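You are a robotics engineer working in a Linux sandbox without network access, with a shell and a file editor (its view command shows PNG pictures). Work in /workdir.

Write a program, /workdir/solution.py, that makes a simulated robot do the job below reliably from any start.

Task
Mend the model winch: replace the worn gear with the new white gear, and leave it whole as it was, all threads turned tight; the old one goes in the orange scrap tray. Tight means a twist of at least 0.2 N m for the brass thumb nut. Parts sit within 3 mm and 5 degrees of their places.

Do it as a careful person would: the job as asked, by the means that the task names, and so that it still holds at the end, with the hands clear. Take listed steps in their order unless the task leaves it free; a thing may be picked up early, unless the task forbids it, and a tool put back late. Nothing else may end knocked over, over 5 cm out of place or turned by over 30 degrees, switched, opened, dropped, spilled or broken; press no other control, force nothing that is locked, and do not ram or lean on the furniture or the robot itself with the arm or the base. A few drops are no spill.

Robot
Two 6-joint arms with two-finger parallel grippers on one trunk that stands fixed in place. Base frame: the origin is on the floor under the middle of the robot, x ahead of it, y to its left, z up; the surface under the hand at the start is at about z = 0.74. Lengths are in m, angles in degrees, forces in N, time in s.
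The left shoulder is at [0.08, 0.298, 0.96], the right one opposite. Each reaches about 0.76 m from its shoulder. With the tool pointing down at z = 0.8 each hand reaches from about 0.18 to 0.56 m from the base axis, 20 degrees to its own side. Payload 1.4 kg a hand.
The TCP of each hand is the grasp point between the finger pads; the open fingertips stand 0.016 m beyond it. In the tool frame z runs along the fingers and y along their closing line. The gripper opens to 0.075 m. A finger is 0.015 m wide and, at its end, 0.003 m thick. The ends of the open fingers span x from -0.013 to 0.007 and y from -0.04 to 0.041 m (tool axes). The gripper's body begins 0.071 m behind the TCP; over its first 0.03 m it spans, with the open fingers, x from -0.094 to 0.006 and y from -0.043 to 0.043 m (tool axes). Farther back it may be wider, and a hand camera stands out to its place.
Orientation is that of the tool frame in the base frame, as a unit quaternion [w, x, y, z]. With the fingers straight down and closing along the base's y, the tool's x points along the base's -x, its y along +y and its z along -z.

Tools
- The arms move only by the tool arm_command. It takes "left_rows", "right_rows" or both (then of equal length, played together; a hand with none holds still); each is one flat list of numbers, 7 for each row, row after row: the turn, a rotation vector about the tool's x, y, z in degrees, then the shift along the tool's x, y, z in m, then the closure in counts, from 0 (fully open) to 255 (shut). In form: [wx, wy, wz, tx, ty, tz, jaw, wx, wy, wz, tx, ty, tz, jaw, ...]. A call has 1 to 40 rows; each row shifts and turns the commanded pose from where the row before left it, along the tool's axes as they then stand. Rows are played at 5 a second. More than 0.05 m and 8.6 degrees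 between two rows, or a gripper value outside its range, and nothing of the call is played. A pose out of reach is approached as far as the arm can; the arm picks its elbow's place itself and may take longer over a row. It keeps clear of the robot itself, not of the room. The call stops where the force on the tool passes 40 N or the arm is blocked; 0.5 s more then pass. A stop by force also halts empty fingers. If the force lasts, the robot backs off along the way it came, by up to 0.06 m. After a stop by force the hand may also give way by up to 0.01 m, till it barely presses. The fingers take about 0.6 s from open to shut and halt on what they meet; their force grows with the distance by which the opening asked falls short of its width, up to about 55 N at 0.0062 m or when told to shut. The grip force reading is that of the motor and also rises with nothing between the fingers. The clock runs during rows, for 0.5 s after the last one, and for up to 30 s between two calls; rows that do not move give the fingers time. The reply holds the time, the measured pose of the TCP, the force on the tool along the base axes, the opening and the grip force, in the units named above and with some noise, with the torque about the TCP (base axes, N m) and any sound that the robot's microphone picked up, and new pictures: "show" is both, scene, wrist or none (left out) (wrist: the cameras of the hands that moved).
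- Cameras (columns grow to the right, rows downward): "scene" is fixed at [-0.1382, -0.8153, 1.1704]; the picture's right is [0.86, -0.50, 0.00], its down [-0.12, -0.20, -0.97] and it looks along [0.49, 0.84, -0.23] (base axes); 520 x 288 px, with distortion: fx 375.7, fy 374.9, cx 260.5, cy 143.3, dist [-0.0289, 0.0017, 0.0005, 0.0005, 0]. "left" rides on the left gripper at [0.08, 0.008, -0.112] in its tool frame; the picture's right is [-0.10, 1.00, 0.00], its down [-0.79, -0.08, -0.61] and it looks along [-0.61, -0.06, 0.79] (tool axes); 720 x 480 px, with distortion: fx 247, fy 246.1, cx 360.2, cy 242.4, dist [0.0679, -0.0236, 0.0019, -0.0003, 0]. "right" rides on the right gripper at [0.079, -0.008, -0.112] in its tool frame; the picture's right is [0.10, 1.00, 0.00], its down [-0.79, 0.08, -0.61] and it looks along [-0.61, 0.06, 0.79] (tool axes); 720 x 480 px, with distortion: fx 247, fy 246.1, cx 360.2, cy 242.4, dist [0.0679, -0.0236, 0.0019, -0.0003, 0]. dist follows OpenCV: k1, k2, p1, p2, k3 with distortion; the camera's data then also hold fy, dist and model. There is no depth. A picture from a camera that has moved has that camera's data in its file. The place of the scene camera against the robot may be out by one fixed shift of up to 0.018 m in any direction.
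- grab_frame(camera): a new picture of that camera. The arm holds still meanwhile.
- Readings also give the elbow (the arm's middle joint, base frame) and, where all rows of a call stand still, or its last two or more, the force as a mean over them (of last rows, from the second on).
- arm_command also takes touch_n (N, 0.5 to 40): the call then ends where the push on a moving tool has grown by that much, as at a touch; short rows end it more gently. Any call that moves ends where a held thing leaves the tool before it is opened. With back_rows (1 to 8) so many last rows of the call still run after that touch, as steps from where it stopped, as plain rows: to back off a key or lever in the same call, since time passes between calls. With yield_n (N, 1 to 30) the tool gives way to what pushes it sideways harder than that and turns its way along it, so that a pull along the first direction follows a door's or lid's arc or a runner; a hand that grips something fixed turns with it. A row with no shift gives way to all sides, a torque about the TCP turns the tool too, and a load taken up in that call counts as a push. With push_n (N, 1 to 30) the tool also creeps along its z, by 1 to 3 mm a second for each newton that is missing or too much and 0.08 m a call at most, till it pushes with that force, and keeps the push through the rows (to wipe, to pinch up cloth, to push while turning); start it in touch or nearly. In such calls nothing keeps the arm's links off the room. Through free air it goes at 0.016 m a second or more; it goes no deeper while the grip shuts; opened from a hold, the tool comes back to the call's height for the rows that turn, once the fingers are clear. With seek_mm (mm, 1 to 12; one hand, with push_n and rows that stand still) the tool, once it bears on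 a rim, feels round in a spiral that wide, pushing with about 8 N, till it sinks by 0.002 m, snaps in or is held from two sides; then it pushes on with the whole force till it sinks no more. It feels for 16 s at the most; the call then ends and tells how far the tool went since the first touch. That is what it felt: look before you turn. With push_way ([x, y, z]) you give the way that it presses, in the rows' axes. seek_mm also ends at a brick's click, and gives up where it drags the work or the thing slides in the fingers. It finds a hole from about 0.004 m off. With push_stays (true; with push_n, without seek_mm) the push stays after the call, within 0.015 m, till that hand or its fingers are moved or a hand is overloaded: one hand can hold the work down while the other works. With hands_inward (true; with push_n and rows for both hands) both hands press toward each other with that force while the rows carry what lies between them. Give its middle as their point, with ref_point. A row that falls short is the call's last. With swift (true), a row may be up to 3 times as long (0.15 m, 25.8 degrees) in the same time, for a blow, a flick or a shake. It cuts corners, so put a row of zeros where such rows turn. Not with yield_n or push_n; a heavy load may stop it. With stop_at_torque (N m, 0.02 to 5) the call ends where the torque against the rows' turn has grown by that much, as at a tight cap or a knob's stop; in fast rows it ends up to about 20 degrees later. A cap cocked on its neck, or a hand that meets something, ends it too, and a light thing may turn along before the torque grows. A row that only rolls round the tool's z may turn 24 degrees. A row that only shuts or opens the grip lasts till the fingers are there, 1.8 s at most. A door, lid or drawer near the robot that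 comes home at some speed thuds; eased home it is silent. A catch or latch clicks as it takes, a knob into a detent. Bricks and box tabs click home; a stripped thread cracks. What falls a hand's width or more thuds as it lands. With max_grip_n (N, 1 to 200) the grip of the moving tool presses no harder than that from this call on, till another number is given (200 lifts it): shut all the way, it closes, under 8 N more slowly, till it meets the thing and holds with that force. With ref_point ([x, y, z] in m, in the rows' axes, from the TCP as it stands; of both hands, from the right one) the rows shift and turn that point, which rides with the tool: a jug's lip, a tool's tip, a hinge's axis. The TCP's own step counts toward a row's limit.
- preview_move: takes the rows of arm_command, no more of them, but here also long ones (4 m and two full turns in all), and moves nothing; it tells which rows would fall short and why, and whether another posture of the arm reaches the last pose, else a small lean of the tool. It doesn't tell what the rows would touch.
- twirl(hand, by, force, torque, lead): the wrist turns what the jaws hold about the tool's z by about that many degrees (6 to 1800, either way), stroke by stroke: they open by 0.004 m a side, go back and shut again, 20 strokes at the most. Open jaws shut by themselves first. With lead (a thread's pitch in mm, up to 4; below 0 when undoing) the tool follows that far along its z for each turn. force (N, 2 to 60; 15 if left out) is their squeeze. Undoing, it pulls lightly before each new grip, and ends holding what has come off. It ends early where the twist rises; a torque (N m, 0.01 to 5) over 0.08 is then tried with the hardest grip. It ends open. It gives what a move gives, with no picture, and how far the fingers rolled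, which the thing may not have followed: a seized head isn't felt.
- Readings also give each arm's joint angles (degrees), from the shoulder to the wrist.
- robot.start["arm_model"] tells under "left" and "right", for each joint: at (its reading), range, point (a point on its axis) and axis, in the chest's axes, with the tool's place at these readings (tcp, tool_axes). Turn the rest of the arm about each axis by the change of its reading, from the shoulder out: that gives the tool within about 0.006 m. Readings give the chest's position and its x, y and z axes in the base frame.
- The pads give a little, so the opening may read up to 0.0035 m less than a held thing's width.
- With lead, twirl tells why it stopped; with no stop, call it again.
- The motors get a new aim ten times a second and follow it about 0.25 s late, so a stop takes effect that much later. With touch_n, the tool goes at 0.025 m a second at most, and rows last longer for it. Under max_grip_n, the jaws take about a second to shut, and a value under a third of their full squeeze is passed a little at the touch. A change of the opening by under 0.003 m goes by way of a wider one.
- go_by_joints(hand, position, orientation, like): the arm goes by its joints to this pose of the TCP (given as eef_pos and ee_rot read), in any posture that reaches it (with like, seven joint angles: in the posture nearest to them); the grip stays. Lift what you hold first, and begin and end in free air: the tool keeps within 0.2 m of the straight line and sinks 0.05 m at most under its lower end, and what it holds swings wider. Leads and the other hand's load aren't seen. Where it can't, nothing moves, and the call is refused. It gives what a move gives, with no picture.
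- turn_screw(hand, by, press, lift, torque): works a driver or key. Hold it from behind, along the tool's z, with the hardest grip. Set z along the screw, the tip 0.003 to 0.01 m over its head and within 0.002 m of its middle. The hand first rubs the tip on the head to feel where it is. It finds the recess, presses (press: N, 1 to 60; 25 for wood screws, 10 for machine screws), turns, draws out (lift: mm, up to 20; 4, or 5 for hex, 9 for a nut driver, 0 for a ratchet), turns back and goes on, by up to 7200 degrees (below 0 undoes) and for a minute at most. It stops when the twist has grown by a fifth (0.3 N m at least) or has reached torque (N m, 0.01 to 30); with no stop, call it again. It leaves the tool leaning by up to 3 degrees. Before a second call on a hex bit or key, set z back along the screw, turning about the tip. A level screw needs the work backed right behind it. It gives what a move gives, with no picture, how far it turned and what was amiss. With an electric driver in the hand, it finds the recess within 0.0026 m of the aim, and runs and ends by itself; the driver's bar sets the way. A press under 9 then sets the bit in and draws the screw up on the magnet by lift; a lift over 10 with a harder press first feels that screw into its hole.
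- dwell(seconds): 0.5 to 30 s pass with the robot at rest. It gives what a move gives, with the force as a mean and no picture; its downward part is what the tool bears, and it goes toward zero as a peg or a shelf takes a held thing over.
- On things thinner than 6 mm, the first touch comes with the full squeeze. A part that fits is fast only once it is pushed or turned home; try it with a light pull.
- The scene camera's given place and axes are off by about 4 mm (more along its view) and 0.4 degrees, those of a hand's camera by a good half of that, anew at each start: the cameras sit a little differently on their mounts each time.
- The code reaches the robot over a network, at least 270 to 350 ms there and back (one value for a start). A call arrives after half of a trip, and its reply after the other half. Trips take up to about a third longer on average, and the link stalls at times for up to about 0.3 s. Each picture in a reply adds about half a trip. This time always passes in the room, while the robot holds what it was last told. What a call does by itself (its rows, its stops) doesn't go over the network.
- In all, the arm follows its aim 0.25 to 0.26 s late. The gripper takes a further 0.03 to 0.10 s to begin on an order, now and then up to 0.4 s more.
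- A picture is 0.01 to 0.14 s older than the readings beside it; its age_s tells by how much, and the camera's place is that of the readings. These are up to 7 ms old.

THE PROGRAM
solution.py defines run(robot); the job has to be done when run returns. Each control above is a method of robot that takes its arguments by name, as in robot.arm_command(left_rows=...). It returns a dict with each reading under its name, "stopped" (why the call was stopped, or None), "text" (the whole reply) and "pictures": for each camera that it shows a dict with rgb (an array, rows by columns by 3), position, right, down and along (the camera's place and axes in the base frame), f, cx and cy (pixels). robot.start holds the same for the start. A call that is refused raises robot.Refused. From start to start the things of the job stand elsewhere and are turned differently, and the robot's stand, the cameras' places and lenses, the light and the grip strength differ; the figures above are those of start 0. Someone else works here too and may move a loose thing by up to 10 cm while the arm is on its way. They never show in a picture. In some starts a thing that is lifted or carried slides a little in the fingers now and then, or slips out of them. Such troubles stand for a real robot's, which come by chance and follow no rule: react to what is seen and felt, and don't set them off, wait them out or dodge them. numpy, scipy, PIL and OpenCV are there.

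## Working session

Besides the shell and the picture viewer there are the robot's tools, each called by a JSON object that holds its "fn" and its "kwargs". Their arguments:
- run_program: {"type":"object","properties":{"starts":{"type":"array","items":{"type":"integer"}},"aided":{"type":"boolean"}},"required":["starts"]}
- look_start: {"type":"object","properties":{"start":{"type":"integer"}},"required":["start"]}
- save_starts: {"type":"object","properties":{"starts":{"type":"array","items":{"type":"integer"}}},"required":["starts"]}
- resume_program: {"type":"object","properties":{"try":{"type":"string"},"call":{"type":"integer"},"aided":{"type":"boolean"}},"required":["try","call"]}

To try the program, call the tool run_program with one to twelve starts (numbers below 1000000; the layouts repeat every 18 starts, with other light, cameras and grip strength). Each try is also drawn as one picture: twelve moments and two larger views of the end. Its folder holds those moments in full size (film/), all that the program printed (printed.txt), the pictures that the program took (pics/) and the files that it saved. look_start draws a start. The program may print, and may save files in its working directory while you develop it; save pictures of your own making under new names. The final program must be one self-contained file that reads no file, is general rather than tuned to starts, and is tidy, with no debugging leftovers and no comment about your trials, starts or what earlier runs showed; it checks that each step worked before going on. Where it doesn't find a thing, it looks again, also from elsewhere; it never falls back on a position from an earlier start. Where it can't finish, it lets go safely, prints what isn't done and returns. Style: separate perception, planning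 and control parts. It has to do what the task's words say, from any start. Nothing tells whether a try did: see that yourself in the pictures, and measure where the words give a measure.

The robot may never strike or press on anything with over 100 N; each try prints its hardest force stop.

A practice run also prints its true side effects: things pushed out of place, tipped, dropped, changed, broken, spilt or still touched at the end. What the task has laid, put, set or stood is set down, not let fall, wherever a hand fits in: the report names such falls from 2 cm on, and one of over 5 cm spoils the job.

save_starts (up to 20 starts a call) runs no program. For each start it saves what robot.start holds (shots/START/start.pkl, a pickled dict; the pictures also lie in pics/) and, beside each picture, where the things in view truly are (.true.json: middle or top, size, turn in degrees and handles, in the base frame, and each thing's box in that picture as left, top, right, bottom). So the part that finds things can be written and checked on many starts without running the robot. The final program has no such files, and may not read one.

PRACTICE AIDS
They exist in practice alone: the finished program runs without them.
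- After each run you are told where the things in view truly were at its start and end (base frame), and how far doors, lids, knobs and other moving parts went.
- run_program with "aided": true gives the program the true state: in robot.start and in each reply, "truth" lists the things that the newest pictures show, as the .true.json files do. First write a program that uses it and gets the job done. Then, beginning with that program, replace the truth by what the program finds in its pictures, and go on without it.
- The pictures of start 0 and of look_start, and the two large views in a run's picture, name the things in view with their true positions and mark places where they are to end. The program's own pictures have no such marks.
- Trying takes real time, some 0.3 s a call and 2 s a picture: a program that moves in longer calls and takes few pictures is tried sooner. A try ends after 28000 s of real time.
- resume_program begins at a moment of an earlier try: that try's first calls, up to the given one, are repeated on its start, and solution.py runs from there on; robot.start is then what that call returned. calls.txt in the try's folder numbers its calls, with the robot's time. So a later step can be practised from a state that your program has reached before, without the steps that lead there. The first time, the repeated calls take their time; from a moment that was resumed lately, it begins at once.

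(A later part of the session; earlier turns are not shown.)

```bash
cd /workdir && cat src/c_xparts.py
```

```text
# ======================================================================================
# Perception: the loose parts
# ======================================================================================

BORE = 3 * MM


class Part:
    """A loose thing. Its frame has its origin in the middle of its foot; place is that frame, if known."""

    half, radius, height = np.zeros(2), 0.0, 0.0
    hue = None
    turns = (0,)      # turns to try when its edges are sought
    round = True
    width = 0.0       # between the pads
    tip_height = 0.0  # of the fingertips over its foot
    pin_top = 0.0     # height of the pins that it goes onto
    pins = (0.0,)     # where these enter it, along its y
    rest = 0.0        # how far over its home it comes to rest on them
    least_share = 0.5

    def __init__(self, name, home=None):
        self.name, self.home, self.place = name, home, home
        self.mounted, self.seen, self.lost = home is not None, False, False

    def solids(self):
        return [Solid((0, 0), self.half, self.radius, 0, self.height)]

    def likeness(self, hues, light):
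        return hues == list(HUES).index(self.hue)

    def outline(self):
        """Height, half size and corner radius of the face that stands out most from above."""
        return 0.7 * self.height, self.half, self.radius


class Nut(Part):
    radius, height, hue = 13 * MM, 14 * MM, "brass"
    width, tip_height, pin_top, rest = 26 * MM, 3.5 * MM, STUD_TOP, THREAD_LENGTH
    least_share = 0.45

    def edges(self, eye):
        top, under = (Edges.ring(Z * z, 12.5 * MM, BRASS, 0.12, 48) for z in (self.height, 4 * MM))
        near = (top.outward * (eye - top.point)).sum(1) > 0
        brim = Edges.ring(Z * self.height, 12.3 * MM, DULL, 0.1, 48, either=True)
        bore = Edges.ring(Z * self.height, 2.7 * MM, DULL, 0.1, 10)
        return Edges.join([top.only(~near), under.only(near), brim.only(near), bore])


class Gear(Part):
    radius, height, hue = 22.5 * MM, 24 * MM, "pale"
    turns = np.arange(6) * 360 / 28 / 6
    width, tip_height, pin_top = 17.4 * MM, 13 * MM, AXLE_TOP
    contrast = WHITE

    def solids(self):
        return [Solid((0, 0), 0, self.radius, 0, 10 * MM), Solid((0, 0), 0, 10 * MM, 10 * MM, self.height)]

    def outline(self):
        return 8 * MM, self.half, self.radius

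    def edges(self, eye):
        teeth = Edges.teeth(10 * MM, 19.5 * MM, 22.6 * MM, 28, self.contrast, 0.12)
        bore = Edges.ring(Z * self.height, BORE, DARK, 0.15, 10)
        return Edges.join([teeth.only(in_sight(teeth.point, eye, self.solids()[1:])), bore])


class WornGear(Gear):
    hue, contrast, least_share = "wood", (1, 0, 0, -9, 9), 0.35

    def likeness(self, hues, light):
        return super().likeness(hues, light) & (light < 0.62)


class Drum(Part):
    radius, height, hue = 25.5 * MM, 41 * MM, "red"
    turns = np.arange(6) * 360 / 32 / 6
    width, tip_height, pin_top = 47 * MM, 11 * MM, AXLE_TOP

    def solids(self):
        return [Solid((0, 0), 0, 12 * MM, 0, 12 * MM), Solid((0, 0), 0, self.radius, 12 * MM, 22 * MM),
                Solid((0, 0), 0, 12.7 * MM, 22 * MM, 38 * MM), Solid((0, 0), 0, 17 * MM, 38 * MM, self.height)]

    def outline(self):
        return 24 * MM, self.half, self.radius

    def edges(self, eye):
        wheel, cord, flange = self.solids()[1:]
        toward = unit(eye * (1, 1, 0))
        teeth = Edges.teeth(21.5 * MM, 22.4 * MM, self.radius, 32, LIT_RED, 0.08)
        foot = Edges.ring(Z * cord.bottom, cord.radius, NOT_RED, 0.15, 40)
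        flanks = [Edges.line(side * cord.radius + Z * cord.bottom, side * cord.radius + Z * cord.top, side, NOT_RED, 0.15, 2 * MM)
                  for side in (turn(Z, 82) @ toward, turn(Z, -82) @ toward)]
        lower = Edges.join([teeth.only(teeth.point @ toward < 8 * MM), foot.only(foot.outward @ toward > 0.2), *flanks])
        top, brim = (Edges.ring(Z * z, flange.radius, RED, 0.12, 48) for z in (flange.top, flange.bottom))
        behind_top, behind_brim = (eye + (ring.point - eye) * (eye[2] - wheel.top) / (eye[2] - ring.point[:, 2:])
                                   for ring in (top, brim))
        return Edges.join([lower.only(in_sight(lower.point, eye, [flange])),
                           top.only(np.hypot(*behind_top[:, :2].T) > self.radius + 1 * MM),
                           brim.only((brim.outward @ toward > 0) & cord.hides(behind_brim, eye, margin=-1 * MM)),
                           Edges.ring(Z * self.height, BORE, DULL, 0.12, 14)])


class Bar(Part):
    half, height, hue = np.array([14, 74]) * MM, 8 * MM, "pale"
    turns, round = np.arange(-6, 6.1), False
    width, tip_height, pin_top, pins = 28 * MM, 1.5 * MM, STUD_TOP, (-STUD_Y, STUD_Y)

    def edges(self, eye):
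        sides = upright_outline(eye, (0, 0), self.half, 0, self.height, STEEL, 0.1, 4 * MM, 2 * MM)
        holes = [Edges.ring(np.array([0, y, self.height]), BORE, NOT_WHITE, 0.15, 12, weight=1.5)
                 for y in (-STUD_Y, -AXLE_Y, AXLE_Y, STUD_Y)]
        return Edges.join([side for side in sides if side.point[0, 2] > 0] + holes)


class Tray(Part):
    half, radius, height, hue = np.array([48, 38]) * MM, 2 * MM, 20 * MM, "orange"
    turns, round = np.arange(-8, 8.1, 2), False
    floor, least_share = 4 * MM, 0.4

    def solids(self):
        return ([Solid((s * 47.5 * MM, 0), (2.5 * MM, 40 * MM), 0, 0, self.height) for s in (-1, 1)]
                + [Solid((0, s * 37.5 * MM), (50 * MM, 2.5 * MM), 0, 0, self.height) for s in (-1, 1)])

    def edges(self, eye):
        return Edges.join(upright_outline(eye, (0, 0), self.half + self.radius, 0, self.height,
                                          ORANGE, 0.2, 5 * MM, 6 * MM))


CELL = 3 * MM
SHARP_SIGHT = 0.3
NEARBY = np.linspace(-7.5, 7.5, 21) * MM


def spot(picture, part, solids):
    """Rough places on or beside the board where the picture shows something like the part, best first."""
    height, half, radius = part.outline()
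    xs, ys = (np.arange(c - h - 0.13, c + h + 0.13, CELL) for c, h in zip(BOARD_CENTRE, BOARD_HALF))
    points = grid(xs, ys, [height]).reshape(len(xs), len(ys), 3)
    pixels = picture.pixels(points)
    hidden = np.zeros(picture.covered.shape, np.uint8)
    for solid in solids:
        cv2.fillConvexPoly(hidden, cv2.convexHull(np.round(picture.pixels(solid.corners(1 * MM))).astype(np.int32)), 1)
    at = np.clip(np.round(pixels).astype(int), 0, picture.size - 1)
    seen = picture.shows(pixels) & (hidden[at[..., 1], at[..., 0]] == 0)
    seen &= unit(picture.camera[:3, 3] - points)[..., 2] > 0.4
    logs = np.log(picture.colours(pixels) + 12)
    hues = np.linalg.norm(-np.diff(logs)[..., None, :] - np.array(list(HUES.values())), axis=-1).argmin(-1)
    wood = seen & (hues == 0)
    if wood.sum() < 50:
        return []
    like = (part.likeness(hues, np.exp(logs.mean(-1) - np.median(logs.mean(-1)[wood]))) & seen).astype(np.float32)
    span = CELL * np.arange(-(n := int((np.hypot(*half) + radius) / CELL) + 5), n + 1)
    around = grid(span, span).reshape(len(span), len(span), 2)
    scores, yaws = [], [0] if part.round else np.arange(0, 180, 6)
    for yaw in yaws:
        beyond = np.abs(around @ turn(Z, yaw)[:2, :2]) - half
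        beyond = np.linalg.norm(np.maximum(beyond, 0), axis=-1) + np.minimum(beyond.max(-1), 0) - radius
        score = 0
        for sign, region in ((1, beyond < 0), (-1, (beyond > 3 * MM) & (beyond < 12 * MM))):
            kernel = (region / region.sum()).astype(np.float32)
            share, alike = (cv2.filter2D(m, -1, kernel, borderType=cv2.BORDER_CONSTANT) for m in (seen.astype(np.float32), like))
            score = score + sign * alike / np.maximum(share, 0.7 if sign > 0 else 0.3)
        scores.append(score)
    best, found = np.max(scores, 0), []
    while best.max() > 0.45 and len(found) < 3:
        i, j = np.unravel_index(best.argmax(), best.shape)
        found.append(pose((xs[i], ys[j], 0), turn(Z, yaws[np.argmax(np.array(scores)[:, i, j])])))
        best[np.hypot(points[..., 0] - xs[i], points[..., 1] - ys[j]) < radius + half.max() + 10 * MM] = 0
    return found


def match_part(picture, part, guesses, shifts, doubt, solids):
    """The part's pose, from the best of the guesses and shifts (in its own axes), and how many edges bear it out."""
    solids = [solid.moved(inverse(guesses[0])) for solid in solids]
    starts = [inverse(picture.camera) @ guess for guess in guesses]

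    def model(eye):
        edges = part.edges(eye)
        return edges.only(in_sight(edges.point, eye, solids))

    fit = fit_edges(picture, model, search_edges(picture, model, starts, shifts), doubt, (2, 2, 2))
    return picture.camera @ fit.in_camera if fit.share > part.least_share and fit.matched >= 15 else None, fit.matched


def measure_standing(picture, part, guess, solids):
    """Match a part that stands upright near the guess, at the height of the guess."""
    guesses = [upright(guess) @ pose(rotation=turn(Z, yaw)) for yaw in part.turns]
    return match_part(picture, part, guesses, grid(NEARBY, NEARBY, [0]), [0.2, 0.2, 2, 2 * MM, 2 * MM, 0.15 * MM], solids)


def measure_on_pin(picture, part, guess, solids):
    """Match a part that may have moved from the guess only along its own axis."""
    guesses = [guess @ pose(rotation=turn(Z, yaw)) for yaw in (part.turns if part.round else [0])]
    return match_part(picture, part, guesses, grid([0], [0], NEARBY), [0.2, 0.2, 2, 0.15 * MM, 0.15 * MM, 2 * MM], solids)


def measure_held(picture, part, guess, tool):
    """The pose of a part in the fingers: the guess, unless it has plainly slid or swung about the pads."""
    found, matched = measure_on_pin(picture, part, guess, [])
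    shifts = grid(NEARBY[::2], [0], NEARBY[::2]) @ tool[:3, :3].T @ guess[:3, :3]
    for swings, doubt in (([0], 0.2), (np.arange(-18, 18.1, 3), 2)):
        guesses = [turned_about(guess, apply(tool, Z * 10 * MM), tool[:3, 1], swing) @ pose(rotation=turn(Z, yaw))
                   for swing in swings for yaw in (part.turns if part.round else [0])]
        other, more = match_part(picture, part, guesses, shifts, [doubt, doubt, 2] + [1.5 * MM] * 3, [])
        if other is not None and more > 1.2 * matched + 3:
            found, matched = other, more
    marks = grid([0], part.pins, [0, part.height])
    return guess if found is None or np.abs(apply(found, marks) - apply(guess, marks)).max() < 0.8 * MM else found


class Scene:
    """What is known about the things on the board."""

    def __init__(self):
        self.housing = np.eye(4)
        self.nuts = [Nut(f"{end} thumb nut", pose((0, side * STUD_Y, NUT_SEAT)))
                     for end, side in (("first", 1), ("second", -1))]
        self.bar = Bar("bearing bar", pose((0, 0, BAR_SEAT)))
        self.drum = Drum("drum", pose((0, -AXLE_Y, GEAR_SEAT)))
        self.worn = WornGear("worn gear", pose((0, AXLE_Y, GEAR_SEAT)))
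        self.white, self.tray = Gear("white gear"), Tray("scrap tray")
        self.white.home = self.worn.home
        self.parts = [*self.nuts, self.bar, self.drum, self.worn, self.white, self.tray]

    def seat(self, part, height=None):
        """A part's place on its pins: where it comes to rest, or with its foot at that height."""
        return raised(self.housing @ part.home, part.rest if height is None else height - part.home[2, 3])

    def seated(self, part):
        return part.mounted and (part.place - self.seat(part))[2, 3] < 2.5 * MM

    def standing(self, without=None):
        """The solids of the winch's frame and of all parts whose place is known."""
        return FRAME_SOLIDS + [solid.moved(part.place) for part in self.parts
                               if part.place is not None and not part.lost and part is not without
                               for solid in part.solids()]

    def obstacles(self, without=None):
        return [HOUSING_SOLID, CRADLE_SOLID, *RAIL_SOLIDS, *self.standing(without)]

    def locate(self, picture, guesses, ladders=((5, 3, 2, 2), (14, 9, 5, 3, 2, 2), (28, 20, 14, 9, 5, 3, 2, 2))):
        """Set the picture's camera from what it shows of winch and board. Tells whether that worked."""
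        solids = self.standing()
        for guess in guesses:
            for reaches in ladders:
                camera, fit = locate_camera(picture, guess, self.housing, solids, reaches)
                if fit.share > 0.6 and fit.matched > 40:
                    picture.camera, picture.located = camera, True
                    self.housing = locate_housing(picture, self.housing, solids)
                    for part in self.parts:
                        if part.mounted:
                            part.place = self.seat(part, part.place[2, 3])
                    return True
        picture.camera = guesses[0]
        return False

    def discover(self, picture, camera_in_base):
        """As locate, but with no more to go by than the camera's rough pose in the base frame."""
        found = [locate_camera(picture, inverse(board) @ camera_in_base, self.housing, self.standing(),
                               (30, 24, 16, 10, 6, 3, 2, 2)) for board in board_guesses(picture, camera_in_base)]
        camera, fit = max(found, key=lambda f: f[1].matched)
        return fit.matched > 70 and self.locate(picture, [camera], [(3, 2, 2)])

    def in_tray(self, place):
        return (self.tray.place is not None
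                and (np.abs((inverse(self.tray.place) @ place)[:2, 3]) < self.tray.half).all())

    def leads(self, picture, part):
        """Rough places where the picture may show a loose part: on the board, on the table or in the tray."""
        leads = []
        for lead in spot(picture, part, [HOUSING_SOLID] + self.standing(without=part)):
            floor = TABLE if off_board(lead[:3, 3]) > 0 else 0
            if part is not self.tray and self.in_tray(lead):
                floor = self.tray.place[2, 3] + self.tray.floor
            ray = (lead - picture.camera)[:3, 3] + part.outline()[0] * Z
            leads.append(shifted(lead, ray * floor / ray[2]))
        return leads

    def measure(self, picture, part, guess=None):
        """Set a part's place if the picture shows it, close by, near the guess or its last place. Tells whether so."""
        guess, found = part.place if guess is None else guess, None
        if guess is not None and np.linalg.norm((picture.camera - guess)[:3, 3]) < SHARP_SIGHT:
            solids = [HOUSING_SOLID] + self.standing(without=part)
            found, _ = (measure_on_pin if part.mounted else measure_standing)(picture, part, guess, solids)
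        part.seen = found is not None
        if part.seen:
            part.place = (self.seat(part, max(found[2, 3], part.home[2, 3])) if part.mounted
                          else raised(upright(found), (guess - found)[2, 3]))
            part.lost = False
        return part.seen

    def sight(self, picture, part):
        """As measure, but anywhere in the picture; a lost part may also have dropped onto its pins."""
        if part.lost and part.home is not None:
            part.mounted = True
            part.mounted = self.measure(picture, part, self.seat(part))
        return self.measure(picture, part) or any(self.measure(picture, part, lead) for lead in self.leads(picture, part))

    def review(self, picture, part, place):
        """Bring the other loose parts round a place up to date. Tells whether all that show lie where they were."""
        near = [(other, other.place) for other in self.parts if not (other is part or other.mounted or other.lost)
                and np.linalg.norm((other.place - place)[:3, 3]) < 0.2]
        for other, _ in near:
            self.sight(picture, other)
        return all(np.linalg.norm((other.place - before)[:3, 3]) < 8 * MM for other, before in near)
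```

```bash
cd /workdir && cat src/a_head.py src/c_winch.py src/e_arm.py
```

```text
"""Replace the worn gear of the model winch with the new white gear.

All places are given in the board frame: its origin lies on the repair board in the
middle of the winch's cradle, y runs along the bearing bar toward the motor, z is up.
Every hand picture is matched to a model of the winch and its board, which tells
where the fingers truly are; the motor readings only bridge the way between pictures.
"""
from contextlib import suppress

import cv2
import numpy as np
from scipy.spatial.transform import Rotation

MM = 0.001
HANDS = ("left", "right")

# ======================================================================================
# Poses
# ======================================================================================

X, Y, Z = np.eye(3)
POINTING_DOWN = np.diag([-1.0, 1.0, -1.0])


def unit(v):
    return v / (np.linalg.norm(v, axis=-1, keepdims=True) + 1e-12)


def turn(axis, degrees):
    return Rotation.from_rotvec(np.radians(degrees) * np.asarray(axis, float)).as_matrix()


def turn_of(matrix):
    """The rotation vector of a rotation matrix, in degrees."""
    return np.degrees(Rotation.from_matrix(matrix).as_rotvec())


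def pose(position=(0, 0, 0), rotation=None):
    result = np.eye(4)
    result[:3, 3] = position
    if rotation is not None:
        result[:3, :3] = rotation
    return result


def inverse(p):
    return pose(-p[:3, :3].T @ p[:3, 3], p[:3, :3].T)


def apply(p, points):
    return np.asarray(points, float) @ p[:3, :3].T + p[:3, 3]


def shifted(p, shift):
    return pose(p[:3, 3] + shift, p[:3, :3])


def raised(p, height):
    return shifted(p, height * Z)


def upright(p):
    return pose(p[:3, 3], turn(Z, yaw_of(p)))


def turned_about(p, point, axis, degrees):
    rotation = turn(axis, degrees)
    return pose(point + rotation @ (p[:3, 3] - point), rotation @ p[:3, :3])


def yaw_of(p):
    return np.degrees(np.arctan2(p[1, 0] - p[0, 1], p[0, 0] + p[1, 1]))


def tilt_of(p):
    return np.degrees(np.arccos(np.clip(p[2, 2], -1, 1)))


def wrapped(degrees, period=360):
    return (degrees + period / 2) % period - period / 2


def read_pose(reply, hand):
    w, x, y, z = reply[hand + "_ee_rot"]
    return pose(reply[hand + "_eef_pos"], Rotation.from_quat([x, y, z, w]).as_matrix())


def offset_between(a, b):
    """Turn (degrees) and shift that take pose a to pose b."""
    return np.r_[turn_of(b[:3, :3] @ a[:3, :3].T), b[:3, 3] - a[:3, 3]]


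def offset_by(p, offset):
    return pose(p[:3, 3] + offset[3:], turn(offset[:3], 1) @ p[:3, :3])


def pose_distance(a, b):
    """Distance between poses (or stacks of them), where a degree counts as a millimetre."""
    cosine = ((a[..., :3, :3] * b[..., :3, :3]).sum((-1, -2)) - 1) / 2
    return np.linalg.norm(a[..., :3, 3] - b[..., :3, 3], axis=-1) + np.degrees(np.arccos(np.clip(cosine, -1, 1))) * MM


def steps_between(a, b, step, swing):
    """Poses on the straight way from a to b, without a, no more than step and swing apart."""
    offset = offset_between(a, b)
    count = int(max(1, np.ceil(np.linalg.norm(offset[3:]) / step), np.ceil(np.linalg.norm(offset[:3]) / swing)))
    return [offset_by(a, offset * k / count) for k in range(1, count + 1)]


def grid(*spans):
    return np.stack(np.meshgrid(*spans, indexing="ij"), -1).reshape(-1, len(spans))


# ======================================================================================
# Perception: the winch and its board
# ======================================================================================

BOARD_HEIGHT, TABLE = 0.753, -13 * MM
BOARD_CENTRE, BOARD_HALF = np.array([-40, 0]) * MM, np.array([140, 280]) * MM
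HOUSING_HALF, HOUSING_TOP = np.array([35.1, 75]) * MM, 22.1 * MM
RAIL_X, RAIL_Y, RAIL_HALF, RAIL_TOP = -115.2 * MM, 45.2 * MM, np.array([22.4, 4.5]) * MM, 7 * MM
STUD_Y, STUD_TOP, AXLE_Y, AXLE_TOP = 62 * MM, 86 * MM, 16.5 * MM, 72 * MM
GEAR_SEAT, BAR_SEAT, NUT_SEAT = 24 * MM, 66 * MM, 74 * MM
THREAD_PITCH, THREAD_LENGTH = 1 * MM, 6 * MM

HOUSING_SOLID = Solid((0, 0), HOUSING_HALF - 2 * MM, 2 * MM, 0, HOUSING_TOP - 0.5 * MM)
FRAME_SOLIDS = ([Solid((0, 45 * MM), 0, 9.5 * MM, HOUSING_TOP, 34 * MM)]
                + [Solid((0, s * STUD_Y), 0, 6.5 * MM, HOUSING_TOP, BAR_SEAT) for s in (-1, 1)]
                + [Solid((0, s * STUD_Y), 0, 3 * MM, BAR_SEAT, STUD_TOP) for s in (-1, 1)]
                + [Solid((0, s * AXLE_Y), 0, 3 * MM, HOUSING_TOP, AXLE_TOP) for s in (-1, 1)])
CRADLE_SOLID = Solid((0, 0), HOUSING_HALF + 13 * MM, 0, 0, 6 * MM)
RAIL_SOLIDS = [Solid((RAIL_X, s * RAIL_Y), RAIL_HALF, 0, 0, RAIL_TOP) for s in (-1, 1)]


def off_board(points):
    """How far points lie beyond the board's edge; below zero on the board."""
    return (np.abs(points[..., :2] - BOARD_CENTRE) - BOARD_HALF).max(-1)


def housing_edges(eye):
    rim = upright_outline(eye, (0, 0), HOUSING_HALF, 0, HOUSING_TOP, GREEN, 0.25, 3 * MM, 6 * MM, 2 * MM)
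    screws = [Edges.ring(np.array([a * 28.05, b * 68.25, 22.8]) * MM, 2.5 * MM, NOT_GREEN, 0.15, 10, fine=True)
              for a in (-1, 1) for b in (-1, 1)]
    motor = [Edges.line(np.array([*start, 23.2]) * MM, np.array([*end, 23.2]) * MM, outward, BLUE, 0.25, 2.5 * MM)
             for start, end, outward in (((-29.1, 37), (-29.1, 53), -X), ((-27, 35), (-8, 35), -Y),
                                         ((-27, 55.1), (-8, 55.1), Y))]
    return Edges.join([side for side in rim if side.point[0, 2] > 10 * MM] + screws + motor)


def board_edges(eye):
    sides = upright_outline(eye, BOARD_CENTRE, BOARD_HALF, -12 * MM, 0, WOOD, 0.22, 10 * MM, 10 * MM)
    label = upright_outline(eye, (-170.6 * MM, 0), (6.5 * MM, 55.3 * MM), 0, 0, PAPER, 0.15, 6 * MM, 2 * MM, fine=True)
    sides[1].fine = np.abs(sides[1].point[:, 1]) < 70 * MM
    sides += [label[0], label[2], label[3]]
    for side in (-1, 1):
        sides += upright_outline(eye, (RAIL_X, side * RAIL_Y), RAIL_HALF, 0, 5.3 * MM, BROWN, 0.08,
                                 4 * MM, 2 * MM, weight=0.4, fine=True)
        sides += upright_outline(eye, (-41.9 * MM, side * 53.3 * MM), (6 * MM, 14.65 * MM), 0, 4.4 * MM, BROWN, 0.08,
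                                 4 * MM, 3 * MM, weight=0.4, fine=True)[1:]
    edges = Edges.join(sides)
    return edges.only(in_sight(edges.point, eye, [HOUSING_SOLID]))


def locate_camera(picture, guess, housing, solids, reaches):
    """The camera's pose in the board frame, refined from a guess, and the fit that gave it."""
    about = pose(guess[:3, 3] + 0.13 * guess[:3, 2])

    def model(eye):
        eye = apply(about, eye)
        edges = Edges.join([housing_edges(eye).moved(housing), board_edges(eye)])
        return edges.only(in_sight(edges.point, eye, solids)).moved(inverse(about))

    doubt = [0.15 * reaches[0]] * 3 + [0.6 * reaches[0] * MM] * 3
    fit = fit_edges(picture, model, inverse(guess) @ about, doubt, reaches)
    return about @ inverse(fit.in_camera), fit


def locate_housing(picture, housing, solids):
    """The housing's pose on the board: it has a little play in its cradle."""
    def model(eye):
        edges = housing_edges(eye)
        return edges.only(in_sight(edges.point, eye, solids))

    fit = fit_edges(picture, model, inverse(picture.camera) @ housing,
                    [1e-3, 1e-3, 0.5, 0.7 * MM, 0.7 * MM, 1e-3 * MM], (3, 2))
    found = upright(picture.camera @ fit.in_camera)
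    return found if fit.matched > 40 and fit.share > 0.6 and pose_distance(found, np.eye(4)) < 5 * MM else housing


def plan_view(picture, camera, height, xs, ys):
    """The picture's colours on a level plane, and where that plane is seen."""
    points = np.stack([*np.meshgrid(xs, ys, indexing="ij"), np.full((len(xs), len(ys)), height)], -1)
    pixels = picture.project(apply(inverse(camera), points))
    return picture.colours(pixels), picture.shows(pixels)


def board_guesses(picture, camera):
    """Likely poses of the board frame in the base frame: a green housing on a wooden board."""
    cell = 6 * MM
    xs, ys = np.arange(-0.25, 1.2, cell), np.arange(-0.95, 0.95, cell)
    colours, seen = plan_view(picture, camera, BOARD_HEIGHT, xs, ys)
    logs = np.log(colours + 12)
    wood = seen * np.where(logs[..., 0] - logs[..., 2] > 0.2, 1.0, -1.0)
    green = seen * (logs[..., 1] - np.maximum(logs[..., 0], logs[..., 2]) > 0.2)
    span = np.arange(-58, 59) * cell
    around = grid(span, span).reshape(len(span), len(span), 2)
    guesses = []
    for yaw in range(0, 360, 6):
        local = around @ turn(Z, yaw)[:2, :2]
        beyond = off_board(local)
        housing = (np.abs(local) < HOUSING_HALF + 10 * MM).all(-1)
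        board = ((beyond < 0) & ~housing) * 1.0 - ((beyond > 0) & (beyond < 40 * MM))
        score = (cv2.matchTemplate(wood.astype(np.float32), board.astype(np.float32), cv2.TM_CCORR)
                 + 8 * cv2.matchTemplate(green.astype(np.float32), housing.astype(np.float32), cv2.TM_CCORR))
        i, j = np.unravel_index(score.argmax(), score.shape)
        guesses.append((score[i, j], pose((xs[i + 58], ys[j + 58], BOARD_HEIGHT), turn(Z, yaw))))
    return [p for _, p in sorted(guesses, key=lambda g: -g[0])[:5]]


# ======================================================================================
# Control: one arm
# ======================================================================================

FULL_GAP, SHUT = 75 * MM, 255
MOST_LEAD = np.array([5, 5, 5, 12 * MM, 12 * MM, 12 * MM])
# Tolerances: sideways, in height, and in degrees.
ROUGH, FINE = np.array([(2 * MM, 2.5 * MM, 3), (1.2 * MM, 1.4 * MM, 2)])


class Trouble(Exception):
    """A step could not be finished."""


class ErrorMap:
    """Relates a hand's readings to its true poses, by blending what pictures have shown."""

    def __init__(self, wrist):
        self.wrist = np.r_[wrist, 1]
        self.reads, self.trues = np.zeros((2, 0, 4, 4))
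        self.heading = np.eye(3)

    def learn(self, read, true):
        kept = pose_distance(self.trues, true) > 25 * MM
        self.reads, self.trues = (np.concatenate([old[kept][-30:], [new]])
                                  for old, new in ((self.reads, read), (self.trues, true)))
        reads, trues = ((poses @ self.wrist)[:, :2] for poses in (self.reads, self.trues))
        moments = (reads - reads.mean(0)).T @ (trues - trues.mean(0))
        self.heading = turn(Z, yaw_of(moments + 0.005 * (read[:3, :3] @ true[:3, :3].T)[:2, :2]))

    def convert(self, given, sources, targets, heading):
        weights = (pose_distance(sources, given) + 5 * MM) ** -3
        weights[-1] *= 3
        weights /= weights.sum()
        wrists = (targets @ self.wrist)[:, :3] + ((given - sources) @ self.wrist)[:, :3] @ heading.T
        u, _, v = np.linalg.svd(np.einsum("n,nij,nkj->ik", weights, targets[:, :3, :3], sources[:, :3, :3]))
        rotation = u @ v @ given[:3, :3]
        return pose(weights @ wrists - rotation @ self.wrist[:3], rotation)

    def doubt(self, true):
        return min(0.07 * pose_distance(self.trues, true).min(), 20 * MM)

    def reading_for(self, true):
        return self.convert(true, self.trues, self.reads, self.heading)

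    def true_for(self, reading):
        return self.convert(reading, self.reads, self.trues, self.heading.T)


class Arm:
    """Moves one hand to true poses in the board frame."""

    def __init__(self, robot, hand):
        self.robot, self.hand = robot, hand
        self.reply = robot.start
        self.chain = Chain(robot.start, hand)
        self.errors = ErrorMap(self.chain.wrist)
        self.mount = None                # the camera's pose on the tool
        self.aim = self.read             # the commanded pose
        self.goal = None                 # the true pose that it is meant to give
        self.sag = np.zeros(6)           # by what the command has to lead the reading everywhere
        self.trim = np.zeros(6)          # and by what more, against friction, just here
        self.jaw = 0
        self.parked = False
        self.part, self.grip = None, None   # what it holds, and the tool's pose in that part's frame

    @property
    def read(self):
        return read_pose(self.reply, self.hand)

    @property
    def tool(self):
        return self.errors.true_for(self.read)

    @property
    def planned(self):
        return self.tool if self.goal is None else self.goal

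    @property
    def gap(self):
        return self.reply[self.hand + "_finger_gap"]

    def pull(self):
        """The force with which the tool is held down."""
        return -self.reply[self.hand + "_ft_force"][2]

    def twist(self):
        """The torque on the tool about the upright."""
        return self.reply[self.hand + "_ft_torque"][2]

    def load(self):
        return None if self.part is None else load_points(self.part, self.grip)

    def shoulder(self):
        return self.errors.true_for(pose(self.chain.points[0], self.read[:3, :3]))[:3, 3]

    def postures(self, tools):
        return self.chain.solve([self.errors.reading_for(tool) for tool in tools])

    def rows_through(self, aims, longest):
        rows, at = [], self.aim
        for aim in aims:
            for step in steps_between(at, aim, longest * 0.045, longest * 8.5):
                local = inverse(at) @ step
                rows.append([*turn_of(local[:3, :3]), *local[:3, 3], self.jaw])
                at = step
        return rows

    def play(self, aims, gap=None, rest=0, show=False, **options):
        """Set the jaws, then lead the command through the aims. Tells whether nothing stopped it."""
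        if gap is not None:
            self.jaw = float(np.clip(SHUT * (1 - gap / FULL_GAP), 0, SHUT))
        still = [[0, 0, 0, 0, 0, 0, self.jaw]]
        rows = still * (gap is not None) + self.rows_through(aims, 3 if options.get("swift") else 1) + still * rest
        stopped = short = False
        while rows and not stopped:
            flat, rows = [float(x) for row in rows[:40] for x in row], rows[40:]
            shown = {"show": "wrist"} if show and not rows else {}
            try:
                self.reply = self.robot.arm_command(**{self.hand + "_rows": flat}, **shown, **options)
            except self.robot.Refused as refusal:
                raise Trouble(f"a move of the {self.hand} arm was refused ({refusal})") from None
            stopped, short = bool(self.reply["stopped"]), short or "out of reach" in self.reply["text"]
        if stopped or short:
            self.aim, self.goal, self.trim = self.read, None, np.zeros(6)
        elif aims:
            self.aim = aims[-1]
        if self.part is not None and aims:
            if stopped:
                self.play([], gap=0, rest=2)
            if not self.grips(self.part):
                part = self.let_go()
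                part.place[2, 3], part.lost = 0, True
                raise Trouble(f"the {part.name} slipped out of the fingers")
        return not stopped

    def grips(self, part):
        return abs(self.gap + 1 * MM - part.width) < 5 * MM

    def let_go(self):
        """Note that the hand is empty. Gives the part that it held."""
        part, self.part = self.part, None
        part.place = upright(self.tool @ inverse(self.grip))
        return part

    def move(self, *targets, step=0.03, swing=8.0, **how):
        """Go straight through the true poses."""
        aims, at = [], self.planned
        for target in targets:
            for there in steps_between(at, target, step, swing):
                self.trim = self.trim * np.exp(-pose_distance(at, there) / (40 * MM))
                aims.append(offset_by(self.errors.reading_for(there), self.sag + self.trim))
                at = there
        self.goal = at
        return self.play(aims, **how)

    def correct(self, goal, down=None, wiggle=0.0, **how):
        """Lead the command on by most of what the hand lacks to a true pose nearby; in height by down, if given."""
        self.goal, wanted = goal, self.errors.reading_for(goal)
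        step = 0.7 * offset_between(self.read, wanted)
        if down is None:
            self.sag += 0.15 * (offset_between(self.read, self.aim) - self.sag)
        else:
            step[5] = -down
        lead = np.clip(offset_between(wanted, offset_by(self.aim, step)), -MOST_LEAD, MOST_LEAD)
        self.trim = lead - self.sag
        aim = offset_by(wanted, lead)
        return self.play(wiggled(aim, wiggle, self.part) if wiggle else [aim], **how)

    def misses(self, goal):
        """How far the fingertips, or the held part's holes, are off: sideways, in height, and in degrees."""
        points = [PINCH] if self.part is None else apply(inverse(self.grip), np.outer(self.part.pins, Y))
        tool = self.tool
        miss = apply(goal, points) - apply(tool, points)
        return np.array([np.hypot(*miss[:, :2].T).max(), np.abs(miss[:, 2]).max(),
                         np.linalg.norm(offset_between(tool, goal)[:3])])

    def near(self, goal, tolerance):
        return (self.misses(goal) < tolerance).all()

    def lean(self, depth, **how):
        """Drop all corrections and aim that far under where the tool is."""
        self.trim = np.zeros(6)
        return self.move(raised(self.tool, -depth), **how)

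    def settle(self, goal, tolerance, tries=5):
        """Correct until the readings agree with a true pose nearby."""
        for _ in range(tries):
            if self.near(goal, 0.8 * tolerance) or not self.correct(goal):
                break

    def picture(self):
        if self.hand not in self.reply.get("pictures", {}):
            self.reply = {**self.reply, **self.robot.grab_frame(camera=self.hand)}
        picture = Picture(self.reply, self.hand)
        if self.mount is not None:
            cover_gripper(picture, self.mount)
        return picture
```

```bash
cd /workdir && cat src/b_picture.py
```

```text
# ======================================================================================
# Perception: pictures and edge fitting
# ======================================================================================

# Contrasts: weights on log(r, g, b) whose sum is higher on the inner side of an edge,
# and the range of that sum that counts.
GREEN, NOT_GREEN = (-1, 1, 0, -0.2, 0.45), (1, -1, 0, -0.6, 0.1)
WOOD, PAPER = (1, 0, -1, -0.12, 0.42), (-1, 0, 1, -0.5, 0.1)
BLUE, BROWN, STEEL = (0, -1, 1, -0.4, 0.8), (0.2, -1, 0.2, -9, 9), (0, -1, 1, -0.4, 0.1)
DARK, DULL = (-1 / 3, -1 / 3, -1 / 3, -9, 9), (-1, 0, 0, -9, 9)
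WHITE, NOT_WHITE = (0, 0, 1, -9, 9), (0, 0, -1, -9, 9)
RED, NOT_RED, LIT_RED = (1, -1, 0, 0.1, 0.9), (-1, 1, 0, -0.9, -0.1), (1, -0.6, 0, -9, 9)
BRASS, ORANGE = (0.3, 0.7, -1, 0.25, 0.9), (1, 0, -1, 0.4, 1.2)

# Hues as log(r / g) and log(g / b).
HUES = {"wood": (0.13, 0.28), "pale": (-0.03, -0.02), "green": (-0.46, 0.33), "blue": (-0.34, -0.74),
        "orange": (0.59, 0.66), "brass": (0.21, 0.8), "red": (0.85, 0.12)}


class Picture:
    """A picture of a hand camera, with its lens and the readings that came with it."""

    def __init__(self, reply, hand):
        shot = reply["pictures"][hand]
        self.rgb = np.asarray(shot["rgb"], np.float32)
        gripper_grey = np.median(self.rgb[-100:-10, 300:420].reshape(-1, 3), 0) + 1
        self.rgb = self.rgb * (gripper_grey.mean() / gripper_grey)
        self.logs = np.log(self.rgb + 12)
        self.size = np.array(self.rgb.shape[1::-1])
        self.focal = np.array([shot["f"], shot.get("fy", shot["f"])], float)
        self.centre = np.array([shot["cx"], shot["cy"]], float)
        self.dist = np.array(shot.get("dist", np.zeros(5)), float)
        axes = Rotation.from_matrix(np.array([shot["right"], shot["down"], shot["along"]]).T)
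        self.read_camera = pose(shot["position"], axes.as_matrix())
        self.read_tool = read_pose(reply, hand)
        self.gap = reply[hand + "_finger_gap"]
        self.covered = np.zeros(self.rgb.shape[:2], bool)
        self.camera, self.located = None, False

    def project(self, points):
        """Pixels of points that are given in the camera's frame."""
        depth = np.maximum(points[..., 2], 1e-3)
        x, y = points[..., 0] / depth, points[..., 1] / depth
        r2 = np.minimum(x * x + y * y, 3.2)
        k1, k2, p1, p2, k3 = self.dist
        gain = 1 + r2 * (k1 + r2 * (k2 + r2 * k3))
        bent = np.stack([x * gain + 2 * p1 * x * y + p2 * (r2 + 2 * x * x),
                         y * gain + p1 * (r2 + 2 * y * y) + 2 * p2 * x * y], -1)
        return np.clip(bent * self.focal + self.centre, -5000, 5000)

    def pixels(self, points):
        """Pixels of points that are given in the board frame."""
        return self.project(apply(inverse(self.camera), points))

    def shows(self, pixels, border=4):
        """Which pixels lie in the picture and clear of the gripper."""
        inside = np.all((pixels >= border) & (pixels < self.size - border), -1)
        at = np.clip(np.round(pixels).astype(int), 0, self.size - 1)
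        return inside & ~self.covered[at[..., 1], at[..., 0]]

    def colours(self, pixels):
        at = np.clip(pixels, 0, self.size - 1.001)
        low = at.astype(int)
        u, v = low[..., 0], low[..., 1]
        a, b = (at - low)[..., :1], (at - low)[..., 1:]
        return ((1 - b) * ((1 - a) * self.rgb[v, u] + a * self.rgb[v, u + 1])
                + b * ((1 - a) * self.rgb[v + 1, u] + a * self.rgb[v + 1, u + 1]))

    def rise(self, pixels, normals, edges):
        """How much the contrast of each edge is higher just inside these pixels than just outside."""
        levels, contrast = [], edges.contrast
        for side in (-1.2, 1.2):
            at = np.clip(np.round(pixels + side * normals).astype(int), 0, self.size - 1)
            level = (self.logs[at[..., 1], at[..., 0]] * contrast[:, :3]).sum(-1)
            levels.append(np.clip(level, contrast[:, 3], contrast[:, 4]))
        return np.where(edges.either, np.abs(levels[0] - levels[1]), levels[0] - levels[1])

    def find_edges(self, pixels, normals, edges, reach):
        """Offset along each normal, and strength, of the best edge within reach pixels."""
        half, contrast = 4, edges.contrast
        steps = np.arange(-reach - 3, reach + 3.01, 0.5)
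        colours = self.colours(pixels[:, None] + steps[:, None] * normals[:, None])
        profile = np.clip((np.log(colours + 12) * contrast[:, None, :3]).sum(-1), contrast[:, 3:4], contrast[:, 4:])
        middle = np.arange(half + 2, len(steps) - half - 2)
        response = sum(profile[:, middle - k] - profile[:, middle + k] for k in range(1, half + 1))
        response = np.where(edges.either[:, None], np.abs(response), response)
        best = np.argmax(response * (1 - 0.3 * (steps[middle] / reach) ** 2), 1)
        row, at = np.arange(len(pixels)), middle[best]
        inner = (colours[row, at - half] + colours[row, at - half - 1]) / 2
        outer = (colours[row, at + half] + colours[row, at + half + 1]) / 2
        window = colours[row[:, None], at[:, None] + np.arange(-half, half + 1)] - outer[:, None]
        span = inner - outer
        share = np.clip((window * span[:, None]).sum(-1) / ((span ** 2).sum(-1)[:, None] + 1e-6), 0, 1)
        offset = steps[at - half] + 0.5 * (share.sum(1) - (share[:, 0] + share[:, -1]) / 2)
        return offset, response[row, best] / half


class Edges:
    """Sample points on the outlines of a model, each with its direction and contrast.

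    An edge counts from its least contrast on, with either sign if so marked. A fine edge is sought only
    once the model is nearly in place. One with a rounding is the outline of a rod about its line.
    """

    FIELDS = ("point", "along", "outward", "contrast", "least", "rounding", "weight", "fine", "either")

    def __init__(self, **fields):
        self.__dict__.update(fields)

    @classmethod
    def make(cls, point, along, outward, contrast, least, rounding=0.0, weight=1.0, fine=False, either=False):
        n = len(point)
        return cls(point=point, along=np.broadcast_to(along, (n, 3)),
                   outward=np.broadcast_to(outward, (n, 3)), contrast=np.broadcast_to(contrast, (n, 5)),
                   least=np.full(n, least), rounding=np.full(n, rounding),
                   weight=np.full(n, weight), fine=np.full(n, fine), either=np.full(n, either))

    @classmethod
    def line(cls, start, end, outward, contrast, least, step, **more):
        start, end = np.asarray(start, float), np.asarray(end, float)
        count = max(2, int(np.linalg.norm(end - start) / step) + 1)
        return cls.make(np.linspace(start, end, count), unit(end - start), outward, contrast, least, **more)

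    @classmethod
    def ring(cls, centre, radius, contrast, least, count, **more):
        angle = np.linspace(0, 2 * np.pi, count, endpoint=False)
        outward = np.stack([np.cos(angle), np.sin(angle), 0 * angle], 1)
        return cls.make(centre + radius * outward, np.cross(Z, outward), outward, contrast, least, **more)

    @classmethod
    def teeth(cls, height, root, tip, count, contrast, least):
        """The outline of a toothed wheel's upper face: roots, flanks and tips."""
        parts = []
        for phase, radius, slant in ((-0.24, (root + tip) / 2, -73), (0, tip, 0), (0.24, (root + tip) / 2, 73), (0.5, root, 0)):
            angle = (np.arange(count) + phase) * 2 * np.pi / count
            radial = np.stack([np.cos(angle), np.sin(angle), 0 * angle], 1)
            outward = radial @ turn(Z, slant).T
            parts.append(cls.make(radius * radial + height * Z, np.cross(Z, outward), outward, contrast, least))
        return cls.join(parts)

    @classmethod
    def join(cls, parts):
        return cls(**{f: np.concatenate([getattr(p, f) for p in parts]) for f in cls.FIELDS})

    def only(self, chosen):
        return Edges(**{f: getattr(self, f)[chosen] for f in self.FIELDS})

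    def moved(self, by):
        moved = self.only(slice(None))
        moved.point = apply(by, self.point)
        moved.along, moved.outward = self.along @ by[:3, :3].T, self.outward @ by[:3, :3].T
        return moved

    def seen(self, picture, in_camera):
        """Outline points in the model, their pixels, and outward normals in the picture."""
        side = unit(np.cross(self.along, self.point - inverse(in_camera)[:3, 3]))
        side *= np.sign((side * self.outward).sum(1))[:, None]
        points = self.point + self.rounding[:, None] * side
        pixels = picture.project(apply(in_camera, points))
        tangent = unit(picture.project(apply(in_camera, points + 1e-4 * self.along)) - pixels)
        normals = np.stack([-tangent[:, 1], tangent[:, 0]], 1)
        beside = picture.project(apply(in_camera, points + 1e-4 * side)) - pixels
        return points, pixels, normals * np.sign((normals * beside).sum(1))[:, None]


class Solid:
    """An upright prism with rounded corners that hides what lies behind it."""

    def __init__(self, centre, half, radius, bottom, top, frame=None):
        self.half, self.radius = np.broadcast_to(half, 2), radius
        self.bottom, self.top = bottom, top
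        self.frame = (np.eye(4) if frame is None else frame) @ pose((*centre, 0))

    def moved(self, by):
        return Solid((0, 0), self.half, self.radius, self.bottom, self.top, by @ self.frame)

    def corners(self, margin=0.0):
        angle = np.arange(0.5, 12) * np.pi / 6
        ways = np.stack([np.cos(angle), np.sin(angle)], 1)
        rim = np.sign(ways) * self.half + ways * (self.radius + margin)
        return apply(self.frame, [(*xy, z) for xy in rim for z in (self.bottom, self.top)])

    def distance(self, points):
        points = apply(inverse(self.frame), points)
        aside = np.linalg.norm(np.maximum(np.abs(points[:, :2]) - self.half, 0), axis=1) - self.radius
        return np.maximum(aside, np.maximum(points[:, 2] - self.top, self.bottom - points[:, 2]))

    def hides(self, points, eye, margin=1.2 * MM):
        into = inverse(self.frame)
        points = apply(into, points)
        ray = apply(into, eye) - points
        rise = np.maximum(ray[:, 2], 1e-6)
        enter = np.clip((self.bottom - margin - points[:, 2]) / rise, 0, 1)
        leave = np.clip((self.top + margin - points[:, 2]) / rise, 0, 1)
        shares = enter[:, None] + (leave - enter)[:, None] * np.linspace(0, 1, 11)
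        beyond = np.abs(points[:, None, :2] + shares[..., None] * ray[:, None, :2]) - self.half
        crossed = (np.linalg.norm(np.maximum(beyond, 0), axis=-1) < self.radius + margin).any(1)
        return crossed & (leave > enter) & (points[:, 2] < self.top - 0.2 * MM)


def in_sight(points, eye, solids):
    clear = np.ones(len(points), bool)
    for solid in solids:
        clear &= ~solid.hides(points, eye)
    return clear


def upright_outline(eye, centre, half, bottom, top, contrast, least, step, inset, rounding=0.0, **more):
    """The four sides (+x, -x, +y, -y) of a box's silhouette as seen from the eye."""
    sides = []
    for outward, along, depth, length in ((X, Y, *half), (-X, Y, *half), (Y, X, *half[::-1]), (-Y, X, *half[::-1])):
        middle = np.array([*centre, 0.0])
        facing = (eye - middle) @ outward > depth
        middle += outward * (depth - rounding) + Z * (bottom + rounding if facing else top - rounding)
        sides.append(Edges.line(middle - along * (length - inset), middle + along * (length - inset),
                                outward + Z * (-0.5 if facing else 0.5), contrast, least, step,
                                rounding=rounding, **more))
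    return sides


class Fit:
    """A model's pose in the camera's frame, and how well the picture bears it out."""

    def __init__(self, in_camera, expected, matched):
        self.in_camera, self.expected, self.matched = in_camera, expected, matched
        self.share = matched / max(expected, 1)


def nudged(p, step):
    return p @ pose(step[3:], Rotation.from_rotvec(step[:3]).as_matrix())


def search_edges(picture, model, guesses, shifts):
    """Of all guesses (poses in the camera's frame) with all shifts, the one that suits the picture best."""
    best, best_score = guesses[0], -np.inf
    for guess in guesses:
        edges = model(inverse(guess)[:3, 3])
        points, _, normals = edges.seen(picture, guess)
        pixels = picture.project(apply(guess, points + shifts[:, None]))
        rise = np.clip(picture.rise(pixels, normals, edges) / edges.least, -1, 2.5)
        scores = (rise * edges.weight * picture.shows(pixels)).sum(1)
        if scores.max() > best_score:
            best, best_score = guess @ pose(shifts[scores.argmax()]), scores.max()
    return best


def fit_edges(picture, model, guess, doubt, reaches):
    """Move a model from the guess until its edges lie on those of the picture.

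    model(eye) gives the edges that can be seen from a place in the model's frame;
    doubt is how far the guess may be out: three turns in degrees, three shifts in m.
    """
    doubt = np.r_[np.radians(doubt[:3]), doubt[3:]]
    step, fit = np.zeros(6), Fit(guess, 0, 0)
    for reach in reaches:
        current = nudged(guess, step)
        edges = model(inverse(current)[:3, 3])
        edges = edges.only(~edges.fine | (reach <= 3))
        points, pixels, normals = edges.seen(picture, current)
        shown = picture.shows(pixels)
        edges, points, pixels, normals = edges.only(shown), points[shown], pixels[shown], normals[shown]
        if len(points) < 6:
            return Fit(current, 0, 0)
        offset, strength = picture.find_edges(pixels, normals, edges, reach)
        found = pixels + offset[:, None] * normals
        weight = edges.weight * (strength > edges.least) * picture.shows(found)

        def misses(at):
            return ((picture.project(apply(nudged(guess, at), points)) - found) * normals).sum(1)

        slopes = np.stack([misses(step + 1e-6 * e) - misses(step) for e in np.eye(6)], 1) / 1e-6
        base, start = misses(step), step
        for scale in np.geomspace(reach / 2, max(0.4, reach / 6), 5):
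            miss = base + slopes @ (step - start)
            trust = weight / (1 + (miss / scale) ** 2) / max(0.7, reach / 4) ** 2
            normal = slopes.T @ (slopes * trust[:, None]) + np.diag(1 / doubt ** 2)
            step = step - np.linalg.solve(normal, slopes.T @ (trust * miss) + step / doubt ** 2)
        matched = int(((np.abs(misses(step)) < 0.9) & (weight > 0)).sum())
        fit = Fit(nudged(guess, step), len(points), matched)
    return fit


# ======================================================================================
# Perception: the gripper in its own picture
# ======================================================================================

TIP = 16 * MM
FINGER_LINES = (((7, 2.55, 13), (7, 6.28, -8), (0, 1, 0), 2.3),
                ((7, 8.64, -16), (7, 20.78, -45), (0, 1, 0), 3.4),
                ((-10.42, 0, 10), (-25.9, 0, -12), (-1, -0.3, 0.5), 3.7),
                ((2, 0.06, 16), (-4, 0.06, 16), (0, -1, 0.5), 1.9),
                ((5.94, 0.6, 16), (5.94, 1.6, 16), (0.5, 0, 1), 0.3))
FINGER_HULL = np.array([(7, 0, 16), (7, 3, 16), (-7, 0, 16), (7, 8, -12), (7, 25, -50),
                        (7, 25, -65), (-45, 0, -40)]) * MM


def finger_edges(gap):
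    return Edges.join([Edges.line((np.array(a) * MM + Y * gap / 2) * (1, side, 1),
                                  (np.array(b) * MM + Y * gap / 2) * (1, side, 1),
                                  np.array(outward, float) * (1, side, 1), DARK, 0.3, step * MM)
                       for a, b, outward, step in FINGER_LINES for side in (-1, 1)])


def find_mount(picture):
    """The camera's true pose on the tool, from the outline of the open fingers."""
    tool_in_camera = inverse(picture.read_camera) @ picture.read_tool
    edges = finger_edges(picture.gap)
    span = np.arange(-9, 9.1) * MM
    guess = search_edges(picture, lambda eye: edges, [tool_in_camera], grid(span, span, span))
    fit = fit_edges(picture, lambda eye: edges, guess, [0.01] * 3 + [3 * MM] * 3, (3, 2, 2))
    return inverse(fit.in_camera), fit.share


def cover_gripper(picture, mount):
    """Mark the pixels that show the gripper itself."""
    mask = np.zeros(picture.covered.shape, np.uint8)
    into = inverse(mount)
    for side in (-1, 1):
        corners = picture.project(apply(into, (FINGER_HULL + Y * picture.gap / 2) * (1, side, 1)))
        cv2.fillConvexPoly(mask, cv2.convexHull(np.round(corners).astype(np.int32)), 1)
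    rack = picture.project(apply(into, np.array([(7, -45, -60), (7, 45, -60)]) * MM))
    mask[int(rack[:, 1].min()):] = 1
    picture.covered = cv2.dilate(mask, np.ones((7, 7), np.uint8)) > 0
```

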